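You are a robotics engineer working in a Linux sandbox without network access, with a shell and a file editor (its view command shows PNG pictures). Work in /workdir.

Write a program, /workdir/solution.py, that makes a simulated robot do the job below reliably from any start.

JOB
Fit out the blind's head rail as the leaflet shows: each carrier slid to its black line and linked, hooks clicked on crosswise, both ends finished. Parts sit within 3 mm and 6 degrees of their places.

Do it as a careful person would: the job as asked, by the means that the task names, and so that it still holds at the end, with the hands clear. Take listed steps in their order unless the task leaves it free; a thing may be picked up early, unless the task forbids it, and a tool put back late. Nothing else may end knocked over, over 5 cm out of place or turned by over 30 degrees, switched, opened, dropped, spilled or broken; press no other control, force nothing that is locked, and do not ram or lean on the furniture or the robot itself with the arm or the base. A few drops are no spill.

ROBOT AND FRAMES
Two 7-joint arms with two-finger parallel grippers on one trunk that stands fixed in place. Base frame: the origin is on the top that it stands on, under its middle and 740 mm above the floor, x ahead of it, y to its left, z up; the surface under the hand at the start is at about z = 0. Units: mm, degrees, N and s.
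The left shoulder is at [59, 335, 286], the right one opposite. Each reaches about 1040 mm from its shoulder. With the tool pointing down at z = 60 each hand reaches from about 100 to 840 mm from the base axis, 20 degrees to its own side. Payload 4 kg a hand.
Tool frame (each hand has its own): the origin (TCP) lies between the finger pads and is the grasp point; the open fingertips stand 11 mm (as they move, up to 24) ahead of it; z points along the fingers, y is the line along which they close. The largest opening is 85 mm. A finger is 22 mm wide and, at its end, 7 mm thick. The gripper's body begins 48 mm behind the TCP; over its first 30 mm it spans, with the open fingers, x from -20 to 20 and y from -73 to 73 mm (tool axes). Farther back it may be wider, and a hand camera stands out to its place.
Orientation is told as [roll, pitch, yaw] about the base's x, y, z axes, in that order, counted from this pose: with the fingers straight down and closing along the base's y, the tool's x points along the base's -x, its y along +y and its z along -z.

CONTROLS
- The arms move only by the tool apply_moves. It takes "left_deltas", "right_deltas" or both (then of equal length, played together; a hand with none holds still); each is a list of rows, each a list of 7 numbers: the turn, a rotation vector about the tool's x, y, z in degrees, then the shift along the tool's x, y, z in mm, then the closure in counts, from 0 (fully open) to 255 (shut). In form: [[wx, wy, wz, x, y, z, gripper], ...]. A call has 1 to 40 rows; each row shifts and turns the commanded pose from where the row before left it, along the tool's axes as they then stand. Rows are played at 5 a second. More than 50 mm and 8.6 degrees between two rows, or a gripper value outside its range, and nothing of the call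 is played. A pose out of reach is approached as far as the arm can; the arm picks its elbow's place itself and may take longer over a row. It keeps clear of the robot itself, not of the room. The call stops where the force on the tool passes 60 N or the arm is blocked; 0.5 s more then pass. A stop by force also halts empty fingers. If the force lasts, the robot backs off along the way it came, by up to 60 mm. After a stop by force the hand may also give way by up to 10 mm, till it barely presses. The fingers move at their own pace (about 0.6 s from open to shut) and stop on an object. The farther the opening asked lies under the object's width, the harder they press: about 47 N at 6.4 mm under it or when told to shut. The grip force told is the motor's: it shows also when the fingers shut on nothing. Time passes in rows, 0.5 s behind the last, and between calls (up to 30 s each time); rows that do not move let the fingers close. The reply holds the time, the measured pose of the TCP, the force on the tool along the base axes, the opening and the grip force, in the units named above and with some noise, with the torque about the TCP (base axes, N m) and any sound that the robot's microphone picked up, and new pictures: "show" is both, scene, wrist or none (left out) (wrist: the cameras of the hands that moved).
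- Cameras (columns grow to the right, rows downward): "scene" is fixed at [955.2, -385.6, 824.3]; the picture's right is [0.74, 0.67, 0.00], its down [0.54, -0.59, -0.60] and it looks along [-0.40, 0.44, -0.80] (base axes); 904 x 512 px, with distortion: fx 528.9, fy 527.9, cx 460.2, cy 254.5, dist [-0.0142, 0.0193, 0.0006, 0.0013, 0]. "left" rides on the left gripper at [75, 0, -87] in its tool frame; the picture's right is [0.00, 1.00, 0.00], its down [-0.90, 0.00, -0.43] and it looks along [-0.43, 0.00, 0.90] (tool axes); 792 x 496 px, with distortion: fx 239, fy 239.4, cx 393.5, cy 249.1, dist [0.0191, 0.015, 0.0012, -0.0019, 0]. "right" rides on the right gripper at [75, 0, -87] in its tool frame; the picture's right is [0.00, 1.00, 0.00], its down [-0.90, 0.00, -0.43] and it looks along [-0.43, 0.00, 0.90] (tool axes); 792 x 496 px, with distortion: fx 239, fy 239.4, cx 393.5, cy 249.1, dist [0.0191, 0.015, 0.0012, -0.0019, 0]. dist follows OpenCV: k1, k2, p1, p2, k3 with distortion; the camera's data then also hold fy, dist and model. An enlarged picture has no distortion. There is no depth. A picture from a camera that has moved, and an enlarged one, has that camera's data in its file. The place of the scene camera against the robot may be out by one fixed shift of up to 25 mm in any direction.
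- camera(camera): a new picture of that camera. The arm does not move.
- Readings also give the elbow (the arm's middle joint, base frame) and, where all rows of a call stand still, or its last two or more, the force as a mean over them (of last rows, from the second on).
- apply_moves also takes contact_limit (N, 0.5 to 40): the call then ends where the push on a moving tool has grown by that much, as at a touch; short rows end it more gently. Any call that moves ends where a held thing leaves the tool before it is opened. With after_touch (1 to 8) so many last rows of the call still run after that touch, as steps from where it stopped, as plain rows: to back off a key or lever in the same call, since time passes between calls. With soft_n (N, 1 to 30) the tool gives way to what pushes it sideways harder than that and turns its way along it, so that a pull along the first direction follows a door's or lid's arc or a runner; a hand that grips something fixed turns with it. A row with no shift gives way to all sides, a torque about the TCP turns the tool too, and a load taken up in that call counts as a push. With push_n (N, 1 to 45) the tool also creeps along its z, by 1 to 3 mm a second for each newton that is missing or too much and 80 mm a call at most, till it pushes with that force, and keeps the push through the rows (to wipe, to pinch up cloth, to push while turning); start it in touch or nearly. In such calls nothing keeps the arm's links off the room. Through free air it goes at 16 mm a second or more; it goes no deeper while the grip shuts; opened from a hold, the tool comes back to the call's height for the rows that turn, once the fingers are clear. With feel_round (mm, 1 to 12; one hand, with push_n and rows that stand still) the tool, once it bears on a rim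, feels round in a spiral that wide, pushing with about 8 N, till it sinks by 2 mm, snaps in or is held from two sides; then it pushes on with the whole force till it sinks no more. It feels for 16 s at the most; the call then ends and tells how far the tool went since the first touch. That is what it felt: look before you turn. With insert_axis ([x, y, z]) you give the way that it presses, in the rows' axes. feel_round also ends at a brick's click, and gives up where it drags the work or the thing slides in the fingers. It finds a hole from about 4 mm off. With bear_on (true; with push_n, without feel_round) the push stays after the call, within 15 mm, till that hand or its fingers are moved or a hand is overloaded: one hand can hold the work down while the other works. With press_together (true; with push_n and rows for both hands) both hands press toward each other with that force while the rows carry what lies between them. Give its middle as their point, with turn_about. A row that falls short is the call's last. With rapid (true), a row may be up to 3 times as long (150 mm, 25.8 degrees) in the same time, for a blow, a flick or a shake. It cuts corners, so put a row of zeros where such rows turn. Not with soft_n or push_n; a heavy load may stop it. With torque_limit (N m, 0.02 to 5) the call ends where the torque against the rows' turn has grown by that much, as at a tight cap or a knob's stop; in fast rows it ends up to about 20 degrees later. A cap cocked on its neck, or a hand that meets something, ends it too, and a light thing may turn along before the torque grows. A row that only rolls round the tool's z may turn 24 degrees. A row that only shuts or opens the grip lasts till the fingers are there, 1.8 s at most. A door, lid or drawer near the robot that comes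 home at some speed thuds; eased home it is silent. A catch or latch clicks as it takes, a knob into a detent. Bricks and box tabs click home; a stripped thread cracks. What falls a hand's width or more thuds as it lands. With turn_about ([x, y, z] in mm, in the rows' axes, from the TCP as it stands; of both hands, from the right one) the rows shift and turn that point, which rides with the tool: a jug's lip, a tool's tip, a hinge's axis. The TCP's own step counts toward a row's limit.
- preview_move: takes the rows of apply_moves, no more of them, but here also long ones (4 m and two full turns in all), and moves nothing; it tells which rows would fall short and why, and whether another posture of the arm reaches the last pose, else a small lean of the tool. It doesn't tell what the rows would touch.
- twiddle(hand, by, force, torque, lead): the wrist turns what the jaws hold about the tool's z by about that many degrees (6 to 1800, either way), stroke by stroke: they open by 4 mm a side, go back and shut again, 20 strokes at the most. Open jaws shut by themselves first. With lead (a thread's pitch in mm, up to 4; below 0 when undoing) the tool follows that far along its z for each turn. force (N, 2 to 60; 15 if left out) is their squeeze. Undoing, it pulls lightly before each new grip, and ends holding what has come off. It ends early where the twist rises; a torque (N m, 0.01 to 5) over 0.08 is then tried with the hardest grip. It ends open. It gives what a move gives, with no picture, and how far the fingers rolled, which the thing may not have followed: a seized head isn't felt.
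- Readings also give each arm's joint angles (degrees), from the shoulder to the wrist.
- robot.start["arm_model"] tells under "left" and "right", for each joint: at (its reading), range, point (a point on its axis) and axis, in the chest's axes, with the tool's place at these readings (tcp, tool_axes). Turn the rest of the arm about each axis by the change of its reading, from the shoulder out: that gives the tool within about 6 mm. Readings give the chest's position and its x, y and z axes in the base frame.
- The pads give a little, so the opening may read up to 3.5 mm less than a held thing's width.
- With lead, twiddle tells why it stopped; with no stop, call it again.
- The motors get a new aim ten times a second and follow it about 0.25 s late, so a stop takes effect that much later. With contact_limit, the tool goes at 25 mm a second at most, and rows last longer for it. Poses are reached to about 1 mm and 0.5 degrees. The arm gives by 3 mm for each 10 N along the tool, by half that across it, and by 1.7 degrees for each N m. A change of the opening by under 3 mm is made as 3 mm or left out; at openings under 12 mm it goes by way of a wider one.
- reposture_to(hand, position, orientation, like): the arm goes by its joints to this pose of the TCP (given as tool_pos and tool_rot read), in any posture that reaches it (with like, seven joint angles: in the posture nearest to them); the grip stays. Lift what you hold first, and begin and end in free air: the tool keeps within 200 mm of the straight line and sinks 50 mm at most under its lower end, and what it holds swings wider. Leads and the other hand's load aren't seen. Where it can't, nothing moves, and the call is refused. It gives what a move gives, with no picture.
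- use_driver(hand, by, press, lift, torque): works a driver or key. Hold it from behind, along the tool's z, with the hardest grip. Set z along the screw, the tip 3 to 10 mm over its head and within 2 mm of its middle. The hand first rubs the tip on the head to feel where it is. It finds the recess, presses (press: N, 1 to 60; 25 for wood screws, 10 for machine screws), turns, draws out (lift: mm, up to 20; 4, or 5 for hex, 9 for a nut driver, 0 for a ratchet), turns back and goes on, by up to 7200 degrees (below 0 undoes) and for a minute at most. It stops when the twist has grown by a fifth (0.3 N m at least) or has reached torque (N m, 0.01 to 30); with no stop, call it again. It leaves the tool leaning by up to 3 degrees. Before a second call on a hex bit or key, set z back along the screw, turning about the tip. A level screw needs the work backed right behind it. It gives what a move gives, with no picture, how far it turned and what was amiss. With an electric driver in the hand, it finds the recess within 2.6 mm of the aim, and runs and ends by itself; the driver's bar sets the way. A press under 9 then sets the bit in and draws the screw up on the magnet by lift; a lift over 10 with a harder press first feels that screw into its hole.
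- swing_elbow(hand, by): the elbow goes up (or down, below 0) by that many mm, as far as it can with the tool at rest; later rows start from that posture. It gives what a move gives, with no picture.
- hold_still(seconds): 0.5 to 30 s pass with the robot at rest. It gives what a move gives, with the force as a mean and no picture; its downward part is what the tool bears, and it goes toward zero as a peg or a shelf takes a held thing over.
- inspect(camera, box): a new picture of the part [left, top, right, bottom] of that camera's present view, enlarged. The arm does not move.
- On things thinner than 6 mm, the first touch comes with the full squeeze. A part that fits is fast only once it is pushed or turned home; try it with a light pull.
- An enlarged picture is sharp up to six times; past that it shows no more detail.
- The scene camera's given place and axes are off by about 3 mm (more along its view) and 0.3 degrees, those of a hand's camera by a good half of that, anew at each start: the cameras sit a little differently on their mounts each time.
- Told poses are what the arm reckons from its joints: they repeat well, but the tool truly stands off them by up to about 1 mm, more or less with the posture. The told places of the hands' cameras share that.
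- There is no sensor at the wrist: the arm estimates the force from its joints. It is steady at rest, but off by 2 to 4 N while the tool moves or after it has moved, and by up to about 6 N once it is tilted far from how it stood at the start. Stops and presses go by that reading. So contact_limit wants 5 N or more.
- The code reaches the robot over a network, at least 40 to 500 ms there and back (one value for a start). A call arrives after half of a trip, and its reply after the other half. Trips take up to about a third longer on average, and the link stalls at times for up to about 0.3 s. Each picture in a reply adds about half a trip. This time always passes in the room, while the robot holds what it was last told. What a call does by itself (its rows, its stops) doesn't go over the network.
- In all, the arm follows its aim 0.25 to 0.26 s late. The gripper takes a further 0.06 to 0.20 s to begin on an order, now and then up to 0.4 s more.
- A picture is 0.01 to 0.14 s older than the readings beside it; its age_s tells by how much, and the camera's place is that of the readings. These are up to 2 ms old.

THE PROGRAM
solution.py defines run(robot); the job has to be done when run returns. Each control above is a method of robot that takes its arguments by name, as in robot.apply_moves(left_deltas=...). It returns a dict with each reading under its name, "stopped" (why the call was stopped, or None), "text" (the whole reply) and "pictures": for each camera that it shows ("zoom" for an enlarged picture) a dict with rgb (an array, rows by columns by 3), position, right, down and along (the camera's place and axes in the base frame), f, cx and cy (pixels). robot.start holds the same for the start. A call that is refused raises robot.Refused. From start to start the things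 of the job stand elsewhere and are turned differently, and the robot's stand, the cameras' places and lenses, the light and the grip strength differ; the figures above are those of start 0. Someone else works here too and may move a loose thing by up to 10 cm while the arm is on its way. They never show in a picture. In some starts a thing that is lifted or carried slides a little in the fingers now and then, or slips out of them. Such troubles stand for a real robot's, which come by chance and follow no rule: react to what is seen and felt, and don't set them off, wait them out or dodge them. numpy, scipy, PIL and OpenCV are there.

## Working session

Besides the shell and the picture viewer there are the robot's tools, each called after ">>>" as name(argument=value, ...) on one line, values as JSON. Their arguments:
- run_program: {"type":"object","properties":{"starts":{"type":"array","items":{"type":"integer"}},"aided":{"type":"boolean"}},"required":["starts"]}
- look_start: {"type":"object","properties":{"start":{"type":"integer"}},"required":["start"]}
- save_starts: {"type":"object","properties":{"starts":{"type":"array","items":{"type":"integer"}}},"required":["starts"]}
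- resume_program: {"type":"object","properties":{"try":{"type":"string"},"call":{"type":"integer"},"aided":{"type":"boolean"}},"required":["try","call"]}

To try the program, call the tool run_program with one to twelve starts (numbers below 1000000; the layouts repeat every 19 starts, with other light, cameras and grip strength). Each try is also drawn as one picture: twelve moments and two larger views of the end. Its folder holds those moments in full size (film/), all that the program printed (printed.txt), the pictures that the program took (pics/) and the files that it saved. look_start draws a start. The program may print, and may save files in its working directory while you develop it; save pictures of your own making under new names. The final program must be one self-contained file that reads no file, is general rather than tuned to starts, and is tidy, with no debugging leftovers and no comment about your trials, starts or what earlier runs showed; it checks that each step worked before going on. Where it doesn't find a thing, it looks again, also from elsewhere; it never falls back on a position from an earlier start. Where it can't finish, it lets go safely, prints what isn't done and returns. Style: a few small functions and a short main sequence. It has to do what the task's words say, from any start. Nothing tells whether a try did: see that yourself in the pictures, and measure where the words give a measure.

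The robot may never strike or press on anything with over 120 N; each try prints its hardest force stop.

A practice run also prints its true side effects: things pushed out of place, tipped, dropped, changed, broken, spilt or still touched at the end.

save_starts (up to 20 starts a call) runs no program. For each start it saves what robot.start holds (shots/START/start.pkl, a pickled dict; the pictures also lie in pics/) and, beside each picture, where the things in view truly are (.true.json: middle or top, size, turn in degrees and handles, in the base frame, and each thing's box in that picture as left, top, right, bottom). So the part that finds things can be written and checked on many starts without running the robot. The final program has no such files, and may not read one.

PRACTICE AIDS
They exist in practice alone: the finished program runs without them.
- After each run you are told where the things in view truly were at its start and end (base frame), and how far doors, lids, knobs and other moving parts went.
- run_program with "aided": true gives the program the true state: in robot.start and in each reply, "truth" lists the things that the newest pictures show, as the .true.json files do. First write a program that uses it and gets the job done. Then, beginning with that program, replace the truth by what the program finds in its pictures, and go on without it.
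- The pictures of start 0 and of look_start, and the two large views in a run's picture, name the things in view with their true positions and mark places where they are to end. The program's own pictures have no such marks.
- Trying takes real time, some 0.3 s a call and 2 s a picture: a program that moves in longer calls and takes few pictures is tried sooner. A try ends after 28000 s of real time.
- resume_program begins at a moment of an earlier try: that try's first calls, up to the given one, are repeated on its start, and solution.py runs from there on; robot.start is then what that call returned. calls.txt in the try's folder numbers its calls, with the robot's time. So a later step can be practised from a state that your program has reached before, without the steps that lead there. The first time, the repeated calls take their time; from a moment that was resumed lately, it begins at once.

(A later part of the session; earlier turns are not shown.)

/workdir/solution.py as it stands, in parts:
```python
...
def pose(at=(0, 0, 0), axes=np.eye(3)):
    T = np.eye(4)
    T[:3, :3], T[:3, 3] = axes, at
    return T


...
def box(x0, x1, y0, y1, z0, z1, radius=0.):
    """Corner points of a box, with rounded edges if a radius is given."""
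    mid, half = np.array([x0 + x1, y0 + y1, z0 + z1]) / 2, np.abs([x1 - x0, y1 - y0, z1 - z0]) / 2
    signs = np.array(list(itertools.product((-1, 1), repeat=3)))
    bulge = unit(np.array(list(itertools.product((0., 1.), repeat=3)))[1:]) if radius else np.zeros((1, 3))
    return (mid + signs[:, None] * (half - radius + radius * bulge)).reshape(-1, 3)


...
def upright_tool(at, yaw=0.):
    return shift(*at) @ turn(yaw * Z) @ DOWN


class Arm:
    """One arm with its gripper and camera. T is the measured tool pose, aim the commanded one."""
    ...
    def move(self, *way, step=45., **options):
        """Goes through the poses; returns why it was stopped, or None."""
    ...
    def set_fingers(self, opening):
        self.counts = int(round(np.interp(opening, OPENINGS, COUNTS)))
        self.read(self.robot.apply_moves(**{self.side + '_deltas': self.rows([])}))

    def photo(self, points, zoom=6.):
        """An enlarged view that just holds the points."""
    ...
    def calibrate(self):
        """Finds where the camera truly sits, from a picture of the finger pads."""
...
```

View /tmp/a.png

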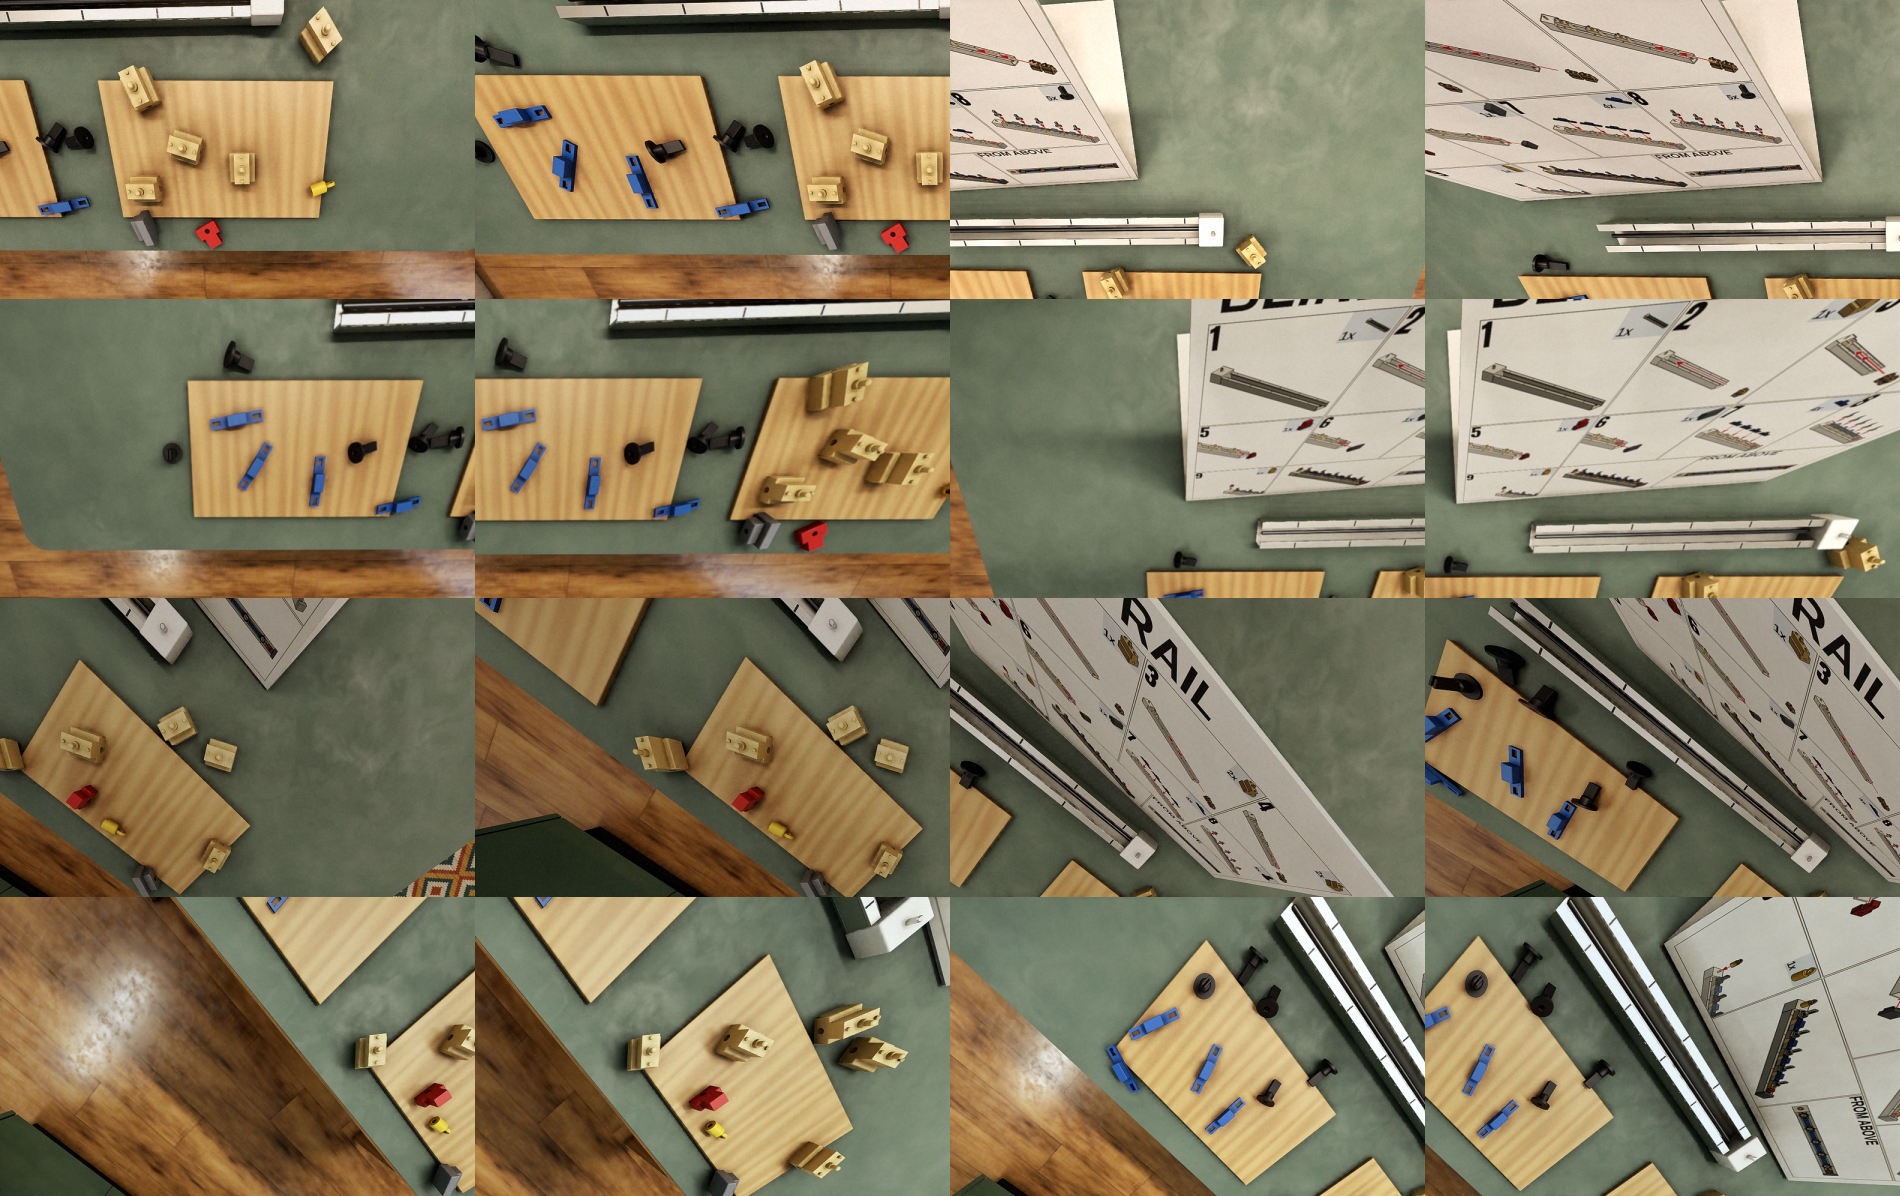

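```bash
cd /workdir && cat > x1.py <<'EOF'
def run(robot):
    arms=[Arm(robot,s) for s in('left','right')]; D={'survey':[],'start':robot.start}
    def dump(v,a): return dict(jpg=cv2.imencode('.png',v.rgb)[1],pose=v.pose,f=v.f,centre=v.centre,T=a.T,side=a.side,w=a.width,mount=a.mount)
    for a in arms: a.move(pose([*a.T[:2,3],335],a.T[:3,:3]))
    for a in arms: a.move(upright_tool([645,220*a.sign,335]))
    sc=[]
    for a in arms:
        sc.append(round(float(a.calibrate()),2)); a.set_fingers(85.2)
        for x in (645,360):
            a.move(upright_tool([x,220*a.sign,335]))
            for y0,y1 in ((80,560),(-330,50)):
                D['survey'].append(dump(a.photo(box(x-235,x+180,y0*a.sign,y1*a.sign,0,0)),a))
    print(sc)
    pickle.dump(D,open('data.pkl','wb'))
EOF
cat src/*.py xlib.py x1.py > solution.py
```

```text
(no output)
```

>>> run_program(starts=[57,58,59,60,61,62,63,64,65,66])

```text
start 57: the program ran to its end; ended at 23 s after 22 calls; force stops 0; side effects: none; picture: runs/019_start57/film.png
truly, at the start (base frame, mm): blind head rail middle [423.0, 82.0, 22.0], turned -89.0 degrees; slat carrier middle [507.0, 131.0, 33.0], turned -160.0 degrees; slat carrier middle [594.0, 252.0, 33.0], turned -179.0 degrees; slat carrier middle [570.0, 180.0, 33.0], turned 73.0 degrees; slat carrier middle [454.0, 343.0, 25.0], turned -139.0 degrees; slat carrier middle [622.0, 120.0, 33.0], turned 90.0 degrees; red end stop middle [691.0, 203.0, 7.0], turned 84.0 degrees; grey end plug middle [678.0, 108.0, 21.0], turned 99.0 degrees; blue spacer link middle [538.0, -244.0, 15.0], turned 100.0 degrees; blue spacer link middle [595.0, -218.0, 15.0], turned 148.0 degrees; blue spacer link middle [615.0, -130.0, 15.0], turned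 180.0 degrees; blue spacer link middle [648.0, -6.0, 13.0], turned -81.0 degrees; black slat hook middle [578.0, -331.0, 17.0], turned -95.0 degrees; black slat hook middle [475.0, -240.0, 8.0], turned 72.0 degrees; black slat hook middle [573.0, -75.0, 16.0], turned 106.0 degrees; black slat hook middle [557.0, 5.0, 9.0], turned -173.0 degrees
truly, at the end (base frame, mm): blind head rail middle [423.0, 82.0, 22.0], turned -89.0 degrees; slat carrier middle [507.0, 131.0, 33.0], turned -160.0 degrees; slat carrier middle [594.0, 252.0, 33.0], turned -179.0 degrees; slat carrier middle [570.0, 180.0, 33.0], turned 73.0 degrees; slat carrier middle [454.0, 343.0, 25.0], turned -139.0 degrees; slat carrier middle [622.0, 120.0, 33.0], turned 90.0 degrees; red end stop middle [691.0, 203.0, 7.0], turned 84.0 degrees; grey end plug middle [678.0, 108.0, 21.0], turned 99.0 degrees; blue spacer link middle [538.0, -244.0, 15.0], turned 100.0 degrees; blue spacer link middle [595.0, -218.0, 15.0], turned 148.0 degrees; blue spacer link middle [615.0, -130.0, 15.0], turned 180.0 degrees; blue spacer link middle [648.0, -6.0, 13.0], turned -81.0 degrees; black slat hook middle [578.0, -331.0, 17.0], turned -95.0 degrees; black slat hook middle [475.0, -240.0, 8.0], turned 72.0 degrees; black slat hook middle [573.0, -75.0, 16.0], turned 106.0 degrees; black slat hook middle [557.0, 5.0, 9.0], turned -173.0 degrees
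[0.83, 0.84]

start 58: the program ran to its end; ended at 20 s after 22 calls; force stops 0; side effects: none; picture: runs/019_start58/film.png
truly, at the start (base frame, mm): blind head rail middle [420.0, 30.0, 22.0], turned 90.0 degrees; slat carrier middle [681.0, 92.0, 30.0], turned 64.0 degrees; slat carrier middle [615.0, 245.0, 33.0], turned -38.0 degrees; slat carrier middle [510.0, 336.0, 33.0], turned -171.0 degrees; slat carrier middle [478.0, 165.0, 29.0], turned -139.0 degrees; slat carrier middle [673.0, 315.0, 33.0], turned 172.0 degrees; red end stop middle [559.0, 132.0, 26.0], turned -108.0 degrees; grey end plug middle [611.0, 114.0, 24.0], turned -6.0 degrees; blue spacer link middle [579.0, -244.0, 15.0], turned -78.0 degrees; blue spacer link middle [615.0, -300.0, 15.0], turned -90.0 degrees; blue spacer link middle [585.0, -108.0, 15.0], turned -107.0 degrees; blue spacer link middle [669.0, -198.0, 14.0], turned -167.0 degrees; black slat hook middle [532.0, -161.0, 16.0], turned 118.0 degrees; black slat hook middle [479.0, -207.0, 8.0], turned 52.0 degrees; black slat hook middle [394.0, -234.0, 8.0], turned 98.0 degrees; black slat hook middle [493.0, -110.0, 13.0], turned 119.0 degrees
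truly, at the end (base frame, mm): blind head rail middle [420.0, 30.0, 22.0], turned 90.0 degrees; slat carrier middle [681.0, 92.0, 30.0], turned 64.0 degrees; slat carrier middle [615.0, 245.0, 33.0], turned -38.0 degrees; slat carrier middle [510.0, 336.0, 33.0], turned -171.0 degrees; slat carrier middle [478.0, 165.0, 29.0], turned -139.0 degrees; slat carrier middle [673.0, 315.0, 33.0], turned 172.0 degrees; red end stop middle [559.0, 132.0, 26.0], turned -108.0 degrees; grey end plug middle [611.0, 114.0, 24.0], turned -6.0 degrees; blue spacer link middle [579.0, -244.0, 15.0], turned -78.0 degrees; blue spacer link middle [615.0, -300.0, 15.0], turned -90.0 degrees; blue spacer link middle [585.0, -108.0, 15.0], turned -107.0 degrees; blue spacer link middle [669.0, -198.0, 14.0], turned -167.0 degrees; black slat hook middle [532.0, -161.0, 16.0], turned 118.0 degrees; black slat hook middle [479.0, -207.0, 8.0], turned 52.0 degrees; black slat hook middle [394.0, -234.0, 8.0], turned 98.0 degrees; black slat hook middle [493.0, -110.0, 13.0], turned 119.0 degrees
[0.8, 0.83]

start 59: the program ran to its end; ended at 23 s after 22 calls; force stops 0; side effects: none; picture: runs/019_start59/film.png
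truly, at the start (base frame, mm): blind head rail middle [437.0, 0.0, 22.0], turned 88.0 degrees; slat carrier middle [660.0, 105.0, 33.0], turned -135.0 degrees; slat carrier middle [572.0, 186.0, 33.0], turned 178.0 degrees; slat carrier middle [469.0, 309.0, 28.0], turned 24.0 degrees; slat carrier middle [612.0, 335.0, 33.0], turned -157.0 degrees; slat carrier middle [598.0, 93.0, 33.0], turned 79.0 degrees; red end stop middle [632.0, 229.0, 26.0], turned -155.0 degrees; grey end plug middle [678.0, 360.0, 16.0], turned 177.0 degrees; blue spacer link middle [579.0, -295.0, 15.0], turned 92.0 degrees; blue spacer link middle [615.0, -190.0, 15.0], turned 180.0 degrees; blue spacer link middle [516.0, -284.0, 15.0], turned -119.0 degrees; blue spacer link middle [647.0, -136.0, 15.0], turned -76.0 degrees; black slat hook middle [441.0, -303.0, 8.0], turned -144.0 degrees; black slat hook middle [528.0, -216.0, 25.0], turned 90.0 degrees; black slat hook middle [591.0, -144.0, 16.0], turned -82.0 degrees; black slat hook middle [524.0, -112.0, 16.0], turned -5.0 degrees
truly, at the end (base frame, mm): blind head rail middle [437.0, 0.0, 22.0], turned 88.0 degrees; slat carrier middle [660.0, 105.0, 33.0], turned -135.0 degrees; slat carrier middle [572.0, 186.0, 33.0], turned 178.0 degrees; slat carrier middle [469.0, 309.0, 28.0], turned 24.0 degrees; slat carrier middle [612.0, 335.0, 33.0], turned -157.0 degrees; slat carrier middle [598.0, 93.0, 33.0], turned 79.0 degrees; red end stop middle [632.0, 229.0, 26.0], turned -155.0 degrees; grey end plug middle [678.0, 360.0, 16.0], turned 177.0 degrees; blue spacer link middle [579.0, -295.0, 15.0], turned 92.0 degrees; blue spacer link middle [615.0, -190.0, 15.0], turned 180.0 degrees; blue spacer link middle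 [516.0, -284.0, 15.0], turned -119.0 degrees; blue spacer link middle [647.0, -136.0, 15.0], turned -76.0 degrees; black slat hook middle [441.0, -303.0, 8.0], turned -144.0 degrees; black slat hook middle [528.0, -216.0, 25.0], turned 90.0 degrees; black slat hook middle [591.0, -144.0, 16.0], turned -82.0 degrees; black slat hook middle [524.0, -112.0, 16.0], turned -5.0 degrees
[0.82, 0.84]

start 60: the program ran to its end; ended at 25 s after 22 calls; force stops 0; side effects: none; picture: runs/019_start60/film.png
truly, at the start (base frame, mm): blind head rail middle [370.0, 80.0, 22.0], turned 90.0 degrees; slat carrier middle [486.0, 428.0, 30.0], turned -150.0 degrees; slat carrier middle [402.0, 347.0, 25.0], turned -135.0 degrees; slat carrier middle [419.0, 186.0, 25.0], turned 84.0 degrees; slat carrier middle [493.0, 326.0, 33.0], turned -85.0 degrees; slat carrier middle [604.0, 162.0, 33.0], turned 169.0 degrees; red end stop middle [644.0, 248.0, 7.0], turned -162.0 degrees; grey end plug middle [625.0, 436.0, 12.0], turned 41.0 degrees; blue spacer link middle [331.0, -183.0, 7.0], turned 60.0 degrees; blue spacer link middle [546.0, -158.0, 15.0], turned -163.0 degrees; blue spacer link middle [565.0, -80.0, 15.0], turned 180.0 degrees; blue spacer link middle [579.0, -16.0, 15.0], turned 121.0 degrees; black slat hook middle [419.0, -192.0, 8.0], turned -89.0 degrees; black slat hook middle [418.0, -239.0, 8.0], turned 150.0 degrees; black slat hook middle [562.0, -250.0, 15.0], turned -67.0 degrees; black slat hook middle [515.0, 13.0, 16.0], turned -154.0 degrees
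truly, at the end (base frame, mm): blind head rail middle [370.0, 80.0, 22.0], turned 90.0 degrees; slat carrier middle [486.0, 428.0, 30.0], turned -150.0 degrees; slat carrier middle [402.0, 347.0, 25.0], turned -135.0 degrees; slat carrier middle [419.0, 186.0, 25.0], turned 84.0 degrees; slat carrier middle [493.0, 326.0, 33.0], turned -85.0 degrees; slat carrier middle [604.0, 162.0, 33.0], turned 169.0 degrees; red end stop middle [644.0, 248.0, 7.0], turned -162.0 degrees; grey end plug middle [625.0, 436.0, 12.0], turned 41.0 degrees; blue spacer link middle [331.0, -183.0, 7.0], turned 60.0 degrees; blue spacer link middle [546.0, -158.0, 15.0], turned -163.0 degrees; blue spacer link middle [565.0, -80.0, 15.0], turned 180.0 degrees; blue spacer link middle [579.0, -16.0, 15.0], turned 121.0 degrees; black slat hook middle [419.0, -192.0, 8.0], turned -89.0 degrees; black slat hook middle [418.0, -239.0, 8.0], turned 150.0 degrees; black slat hook middle [562.0, -250.0, 15.0], turned -67.0 degrees; black slat hook middle [515.0, 13.0, 16.0], turned -154.0 degrees
[0.78, 0.84]

start 61: the program ran to its end; ended at 18 s after 22 calls; force stops 0; side effects: none; picture: runs/019_start61/film.png
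truly, at the start (base frame, mm): blind head rail middle [366.0, 34.0, 22.0], turned 88.0 degrees; slat carrier middle [501.0, 133.0, 33.0], turned 112.0 degrees; slat carrier middle [524.0, 313.0, 33.0], turned -122.0 degrees; slat carrier middle [332.0, 344.0, 25.0], turned -14.0 degrees; slat carrier middle [449.0, 247.0, 33.0], turned -88.0 degrees; slat carrier middle [612.0, 103.0, 33.0], turned -130.0 degrees; red end stop middle [639.0, 284.0, 7.0], turned -105.0 degrees; grey end plug middle [572.0, 265.0, 24.0], turned 90.0 degrees; blue spacer link middle [528.0, -272.0, 15.0], turned 25.0 degrees; blue spacer link middle [528.0, -199.0, 15.0], turned -174.0 degrees; blue spacer link middle [570.0, -146.0, 15.0], turned -144.0 degrees; blue spacer link middle [585.0, -17.0, 15.0], turned -12.0 degrees; black slat hook middle [418.0, -216.0, 8.0], turned -147.0 degrees; black slat hook middle [413.0, -276.0, 10.0], turned -162.0 degrees; black slat hook middle [478.0, -160.0, 25.0], turned 90.0 degrees; black slat hook middle [513.0, 19.0, 8.0], turned -52.0 degrees
truly, at the end (base frame, mm): blind head rail middle [366.0, 34.0, 22.0], turned 88.0 degrees; slat carrier middle [501.0, 133.0, 33.0], turned 112.0 degrees; slat carrier middle [524.0, 313.0, 33.0], turned -122.0 degrees; slat carrier middle [332.0, 344.0, 25.0], turned -14.0 degrees; slat carrier middle [449.0, 247.0, 33.0], turned -88.0 degrees; slat carrier middle [612.0, 103.0, 33.0], turned -130.0 degrees; red end stop middle [639.0, 284.0, 7.0], turned -105.0 degrees; grey end plug middle [572.0, 265.0, 24.0], turned 90.0 degrees; blue spacer link middle [528.0, -272.0, 15.0], turned 25.0 degrees; blue spacer link middle [528.0, -199.0, 15.0], turned -174.0 degrees; blue spacer link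 middle [570.0, -146.0, 15.0], turned -144.0 degrees; blue spacer link middle [585.0, -17.0, 15.0], turned -12.0 degrees; black slat hook middle [418.0, -216.0, 8.0], turned -147.0 degrees; black slat hook middle [413.0, -276.0, 10.0], turned -162.0 degrees; black slat hook middle [478.0, -160.0, 25.0], turned 90.0 degrees; black slat hook middle [513.0, 19.0, 8.0], turned -52.0 degrees
[0.8, 0.83]

start 62: the program ran to its end; ended at 18 s after 22 calls; force stops 0; side effects: none; picture: runs/019_start62/film.png
truly, at the start (base frame, mm): blind head rail middle [370.0, -20.0, 22.0], turned 90.0 degrees; slat carrier middle [635.0, 275.0, 28.0], turned 81.0 degrees; slat carrier middle [508.0, 188.0, 33.0], turned -78.0 degrees; slat carrier middle [452.0, 227.0, 33.0], turned 23.0 degrees; slat carrier middle [482.0, 310.0, 33.0], turned -136.0 degrees; slat carrier middle [576.0, 13.0, 30.0], turned 68.0 degrees; red end stop middle [638.0, 77.0, 7.0], turned -170.0 degrees; grey end plug middle [572.0, 215.0, 24.0], turned 90.0 degrees; blue spacer link middle [555.0, -302.0, 15.0], turned 95.0 degrees; blue spacer link middle [361.0, -319.0, 7.0], turned -175.0 degrees; blue spacer link middle [562.0, -191.0, 15.0], turned -115.0 degrees; blue spacer link middle [565.0, -110.0, 15.0], turned -148.0 degrees; black slat hook middle [498.0, -338.0, 25.0], turned 91.0 degrees; black slat hook middle [508.0, -236.0, 16.0], turned -6.0 degrees; black slat hook middle [410.0, -223.0, 9.0], turned 98.0 degrees; black slat hook middle [442.0, -188.0, 8.0], turned -17.0 degrees
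truly, at the end (base frame, mm): blind head rail middle [370.0, -20.0, 22.0], turned 90.0 degrees; slat carrier middle [635.0, 275.0, 28.0], turned 81.0 degrees; slat carrier middle [508.0, 188.0, 33.0], turned -78.0 degrees; slat carrier middle [452.0, 227.0, 33.0], turned 23.0 degrees; slat carrier middle [482.0, 310.0, 33.0], turned -136.0 degrees; slat carrier middle [576.0, 13.0, 30.0], turned 68.0 degrees; red end stop middle [638.0, 77.0, 7.0], turned -170.0 degrees; grey end plug middle [572.0, 215.0, 24.0], turned 90.0 degrees; blue spacer link middle [555.0, -302.0, 15.0], turned 95.0 degrees; blue spacer link middle [361.0, -319.0, 7.0], turned -175.0 degrees; blue spacer link middle [562.0, -191.0, 15.0], turned -115.0 degrees; blue spacer link middle [565.0, -110.0, 15.0], turned -148.0 degrees; black slat hook middle [498.0, -338.0, 25.0], turned 91.0 degrees; black slat hook middle [508.0, -236.0, 16.0], turned -6.0 degrees; black slat hook middle [410.0, -223.0, 9.0], turned 98.0 degrees; black slat hook middle [442.0, -188.0, 8.0], turned -17.0 degrees
[0.8, 0.84]

start 63: the program ran to its end; ended at 28 s after 22 calls; force stops 0; side effects: none; picture: runs/019_start63/film.png
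truly, at the start (base frame, mm): blind head rail middle [364.0, 121.0, 22.0], turned 90.0 degrees; slat carrier middle [509.0, 114.0, 30.0], turned -171.0 degrees; slat carrier middle [498.0, 204.0, 33.0], turned -143.0 degrees; slat carrier middle [427.0, 335.0, 29.0], turned -62.0 degrees; slat carrier middle [493.0, 364.0, 33.0], turned -174.0 degrees; slat carrier middle [627.0, 189.0, 30.0], turned -154.0 degrees; red end stop middle [611.0, 368.0, 26.0], turned -168.0 degrees; grey end plug middle [572.0, 292.0, 24.0], turned -4.0 degrees; blue spacer link middle [348.0, -229.0, 7.0], turned -16.0 degrees; blue spacer link middle [527.0, -176.0, 15.0], turned -93.0 degrees; blue spacer link middle [569.0, -134.0, 15.0], turned 58.0 degrees; blue spacer link middle [611.0, -231.0, 15.0], turned 6.0 degrees; black slat hook middle [459.0, -233.0, 16.0], turned 89.0 degrees; black slat hook middle [481.0, -166.0, 25.0], turned 87.0 degrees; black slat hook middle [477.0, -96.0, 16.0], turned 10.0 degrees; black slat hook middle [459.0, -10.0, 13.0], turned -61.0 degrees
truly, at the end (base frame, mm): blind head rail middle [364.0, 121.0, 22.0], turned 90.0 degrees; slat carrier middle [509.0, 114.0, 30.0], turned -171.0 degrees; slat carrier middle [498.0, 204.0, 33.0], turned -143.0 degrees; slat carrier middle [427.0, 335.0, 29.0], turned -62.0 degrees; slat carrier middle [493.0, 364.0, 33.0], turned -174.0 degrees; slat carrier middle [627.0, 189.0, 30.0], turned -154.0 degrees; red end stop middle [611.0, 368.0, 26.0], turned -168.0 degrees; grey end plug middle [572.0, 292.0, 24.0], turned -4.0 degrees; blue spacer link middle [348.0, -229.0, 7.0], turned -16.0 degrees; blue spacer link middle [527.0, -176.0, 15.0], turned -93.0 degrees; blue spacer link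 middle [569.0, -134.0, 15.0], turned 58.0 degrees; blue spacer link middle [611.0, -231.0, 15.0], turned 6.0 degrees; black slat hook middle [459.0, -233.0, 16.0], turned 89.0 degrees; black slat hook middle [481.0, -166.0, 25.0], turned 87.0 degrees; black slat hook middle [477.0, -96.0, 16.0], turned 10.0 degrees; black slat hook middle [459.0, -10.0, 13.0], turned -61.0 degrees
[0.82, 0.79]

start 64: the program ran to its end; ended at 23 s after 22 calls; force stops 0; side effects: none; picture: runs/019_start64/film.png
truly, at the start (base frame, mm): blind head rail middle [316.0, 24.0, 22.0], turned -134.0 degrees; slat carrier middle [567.0, 48.0, 33.0], turned -110.0 degrees; slat carrier middle [721.0, 209.0, 33.0], turned 150.0 degrees; slat carrier middle [580.0, 222.0, 25.0], turned 73.0 degrees; slat carrier middle [546.0, 168.0, 25.0], turned 114.0 degrees; slat carrier middle [577.0, -70.0, 29.0], turned -175.0 degrees; red end stop middle [634.0, 28.0, 26.0], turned -137.0 degrees; grey end plug middle [765.0, 97.0, 21.0], turned -81.0 degrees; blue spacer link middle [342.0, -216.0, 15.0], turned -26.0 degrees; blue spacer link middle [286.0, -287.0, 15.0], turned 113.0 degrees; blue spacer link middle [407.0, -185.0, 15.0], turned 135.0 degrees; blue spacer link middle [343.0, -332.0, 12.0], turned -153.0 degrees; black slat hook middle [245.0, -223.0, 25.0], turned 45.0 degrees; black slat hook middle [226.0, -169.0, 9.0], turned 28.0 degrees; black slat hook middle [258.0, -139.0, 12.0], turned 150.0 degrees; black slat hook middle [370.0, -124.0, 16.0], turned 147.0 degrees
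truly, at the end (base frame, mm): blind head rail middle [316.0, 24.0, 22.0], turned -134.0 degrees; slat carrier middle [567.0, 48.0, 33.0], turned -110.0 degrees; slat carrier middle [721.0, 209.0, 33.0], turned 150.0 degrees; slat carrier middle [580.0, 222.0, 25.0], turned 73.0 degrees; slat carrier middle [546.0, 168.0, 25.0], turned 114.0 degrees; slat carrier middle [577.0, -70.0, 29.0], turned -175.0 degrees; red end stop middle [634.0, 28.0, 26.0], turned -137.0 degrees; grey end plug middle [765.0, 97.0, 21.0], turned -81.0 degrees; blue spacer link middle [342.0, -216.0, 15.0], turned -26.0 degrees; blue spacer link middle [286.0, -287.0, 15.0], turned 113.0 degrees; blue spacer link middle [407.0, -185.0, 15.0], turned 135.0 degrees; blue spacer link middle [343.0, -332.0, 12.0], turned -153.0 degrees; black slat hook middle [245.0, -223.0, 25.0], turned 45.0 degrees; black slat hook middle [226.0, -169.0, 9.0], turned 28.0 degrees; black slat hook middle [258.0, -139.0, 12.0], turned 150.0 degrees; black slat hook middle [370.0, -124.0, 16.0], turned 147.0 degrees
[0.83, 0.84]

start 65: the program ran to its end; ended at 18 s after 22 calls; force stops 0; side effects: none; picture: runs/019_start65/film.png
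truly, at the start (base frame, mm): blind head rail middle [420.0, 130.0, 22.0], turned 90.0 degrees; slat carrier middle [633.0, 285.0, 33.0], turned 5.0 degrees; slat carrier middle [477.0, 340.0, 25.0], turned 88.0 degrees; slat carrier middle [453.0, 404.0, 25.0], turned -86.0 degrees; slat carrier middle [522.0, 238.0, 33.0], turned -11.0 degrees; slat carrier middle [664.0, 358.0, 33.0], turned 146.0 degrees; red end stop middle [680.0, 468.0, 22.0], turned 105.0 degrees; grey end plug middle [624.0, 490.0, 12.0], turned 116.0 degrees; blue spacer link middle [446.0, -188.0, 7.0], turned -39.0 degrees; blue spacer link middle [592.0, -84.0, 15.0], turned -164.0 degrees; blue spacer link middle [611.0, -4.0, 15.0], turned 151.0 degrees; blue spacer link middle [615.0, 75.0, 15.0], turned -154.0 degrees; black slat hook middle [589.0, -191.0, 16.0], turned 35.0 degrees; black slat hook middle [406.0, -138.0, 8.0], turned -99.0 degrees; black slat hook middle [532.0, -131.0, 16.0], turned 58.0 degrees; black slat hook middle [498.0, -6.0, 16.0], turned 150.0 degrees
truly, at the end (base frame, mm): blind head rail middle [420.0, 130.0, 22.0], turned 90.0 degrees; slat carrier middle [633.0, 285.0, 33.0], turned 5.0 degrees; slat carrier middle [477.0, 340.0, 25.0], turned 88.0 degrees; slat carrier middle [453.0, 404.0, 25.0], turned -86.0 degrees; slat carrier middle [522.0, 238.0, 33.0], turned -11.0 degrees; slat carrier middle [664.0, 358.0, 33.0], turned 146.0 degrees; red end stop middle [680.0, 468.0, 22.0], turned 105.0 degrees; grey end plug middle [624.0, 490.0, 12.0], turned 116.0 degrees; blue spacer link middle [446.0, -188.0, 7.0], turned -39.0 degrees; blue spacer link middle [592.0, -84.0, 15.0], turned -164.0 degrees; blue spacer link middle [611.0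, -4.0, 15.0], turned 151.0 degrees; blue spacer link middle [615.0, 75.0, 15.0], turned -154.0 degrees; black slat hook middle [589.0, -191.0, 16.0], turned 35.0 degrees; black slat hook middle [406.0, -138.0, 8.0], turned -99.0 degrees; black slat hook middle [532.0, -131.0, 16.0], turned 58.0 degrees; black slat hook middle [498.0, -6.0, 16.0], turned 150.0 degrees
[0.83, 0.85]

start 66: the program ran to its end; ended at 21 s after 22 calls; force stops 0; side effects: none; picture: runs/019_start66/film.png
truly, at the start (base frame, mm): blind head rail middle [365.0, -83.0, 22.0], turned -91.0 degrees; slat carrier middle [434.0, 34.0, 30.0], turned -42.0 degrees; slat carrier middle [509.0, 257.0, 33.0], turned -97.0 degrees; slat carrier middle [488.0, 160.0, 33.0], turned 90.0 degrees; slat carrier middle [425.0, 228.0, 29.0], turned 47.0 degrees; slat carrier middle [585.0, 3.0, 33.0], turned 1.0 degrees; red end stop middle [641.0, 107.0, 7.0], turned 18.0 degrees; grey end plug middle [613.0, 198.0, 24.0], turned -157.0 degrees; blue spacer link middle [423.0, -315.0, 7.0], turned -71.0 degrees; blue spacer link middle [538.0, -230.0, 15.0], turned 122.0 degrees; blue spacer link middle [557.0, -349.0, 15.0], turned 51.0 degrees; blue spacer link middle [606.0, -193.0, 15.0], turned -54.0 degrees; black slat hook middle [436.0, -383.0, 12.0], turned 8.0 degrees; black slat hook middle [484.0, -357.0, 16.0], turned 79.0 degrees; black slat hook middle [478.0, -260.0, 25.0], turned 90.0 degrees; black slat hook middle [516.0, -62.0, 8.0], turned 36.0 degrees
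truly, at the end (base frame, mm): blind head rail middle [365.0, -83.0, 22.0], turned -91.0 degrees; slat carrier middle [434.0, 34.0, 30.0], turned -42.0 degrees; slat carrier middle [509.0, 257.0, 33.0], turned -97.0 degrees; slat carrier middle [488.0, 160.0, 33.0], turned 90.0 degrees; slat carrier middle [425.0, 228.0, 29.0], turned 47.0 degrees; slat carrier middle [585.0, 3.0, 33.0], turned 1.0 degrees; red end stop middle [641.0, 107.0, 7.0], turned 18.0 degrees; grey end plug middle [613.0, 198.0, 24.0], turned -157.0 degrees; blue spacer link middle [423.0, -315.0, 7.0], turned -71.0 degrees; blue spacer link middle [538.0, -230.0, 15.0], turned 122.0 degrees; blue spacer link middle [557.0, -349.0, 15.0], turned 51.0 degrees; blue spacer link middle [606.0, -193.0, 15.0], turned -54.0 degrees; black slat hook middle [436.0, -383.0, 12.0], turned 8.0 degrees; black slat hook middle [484.0, -357.0, 16.0], turned 79.0 degrees; black slat hook middle [478.0, -260.0, 25.0], turned 90.0 degrees; black slat hook middle [516.0, -62.0, 8.0], turned 36.0 degrees
[0.85, 0.83]
```

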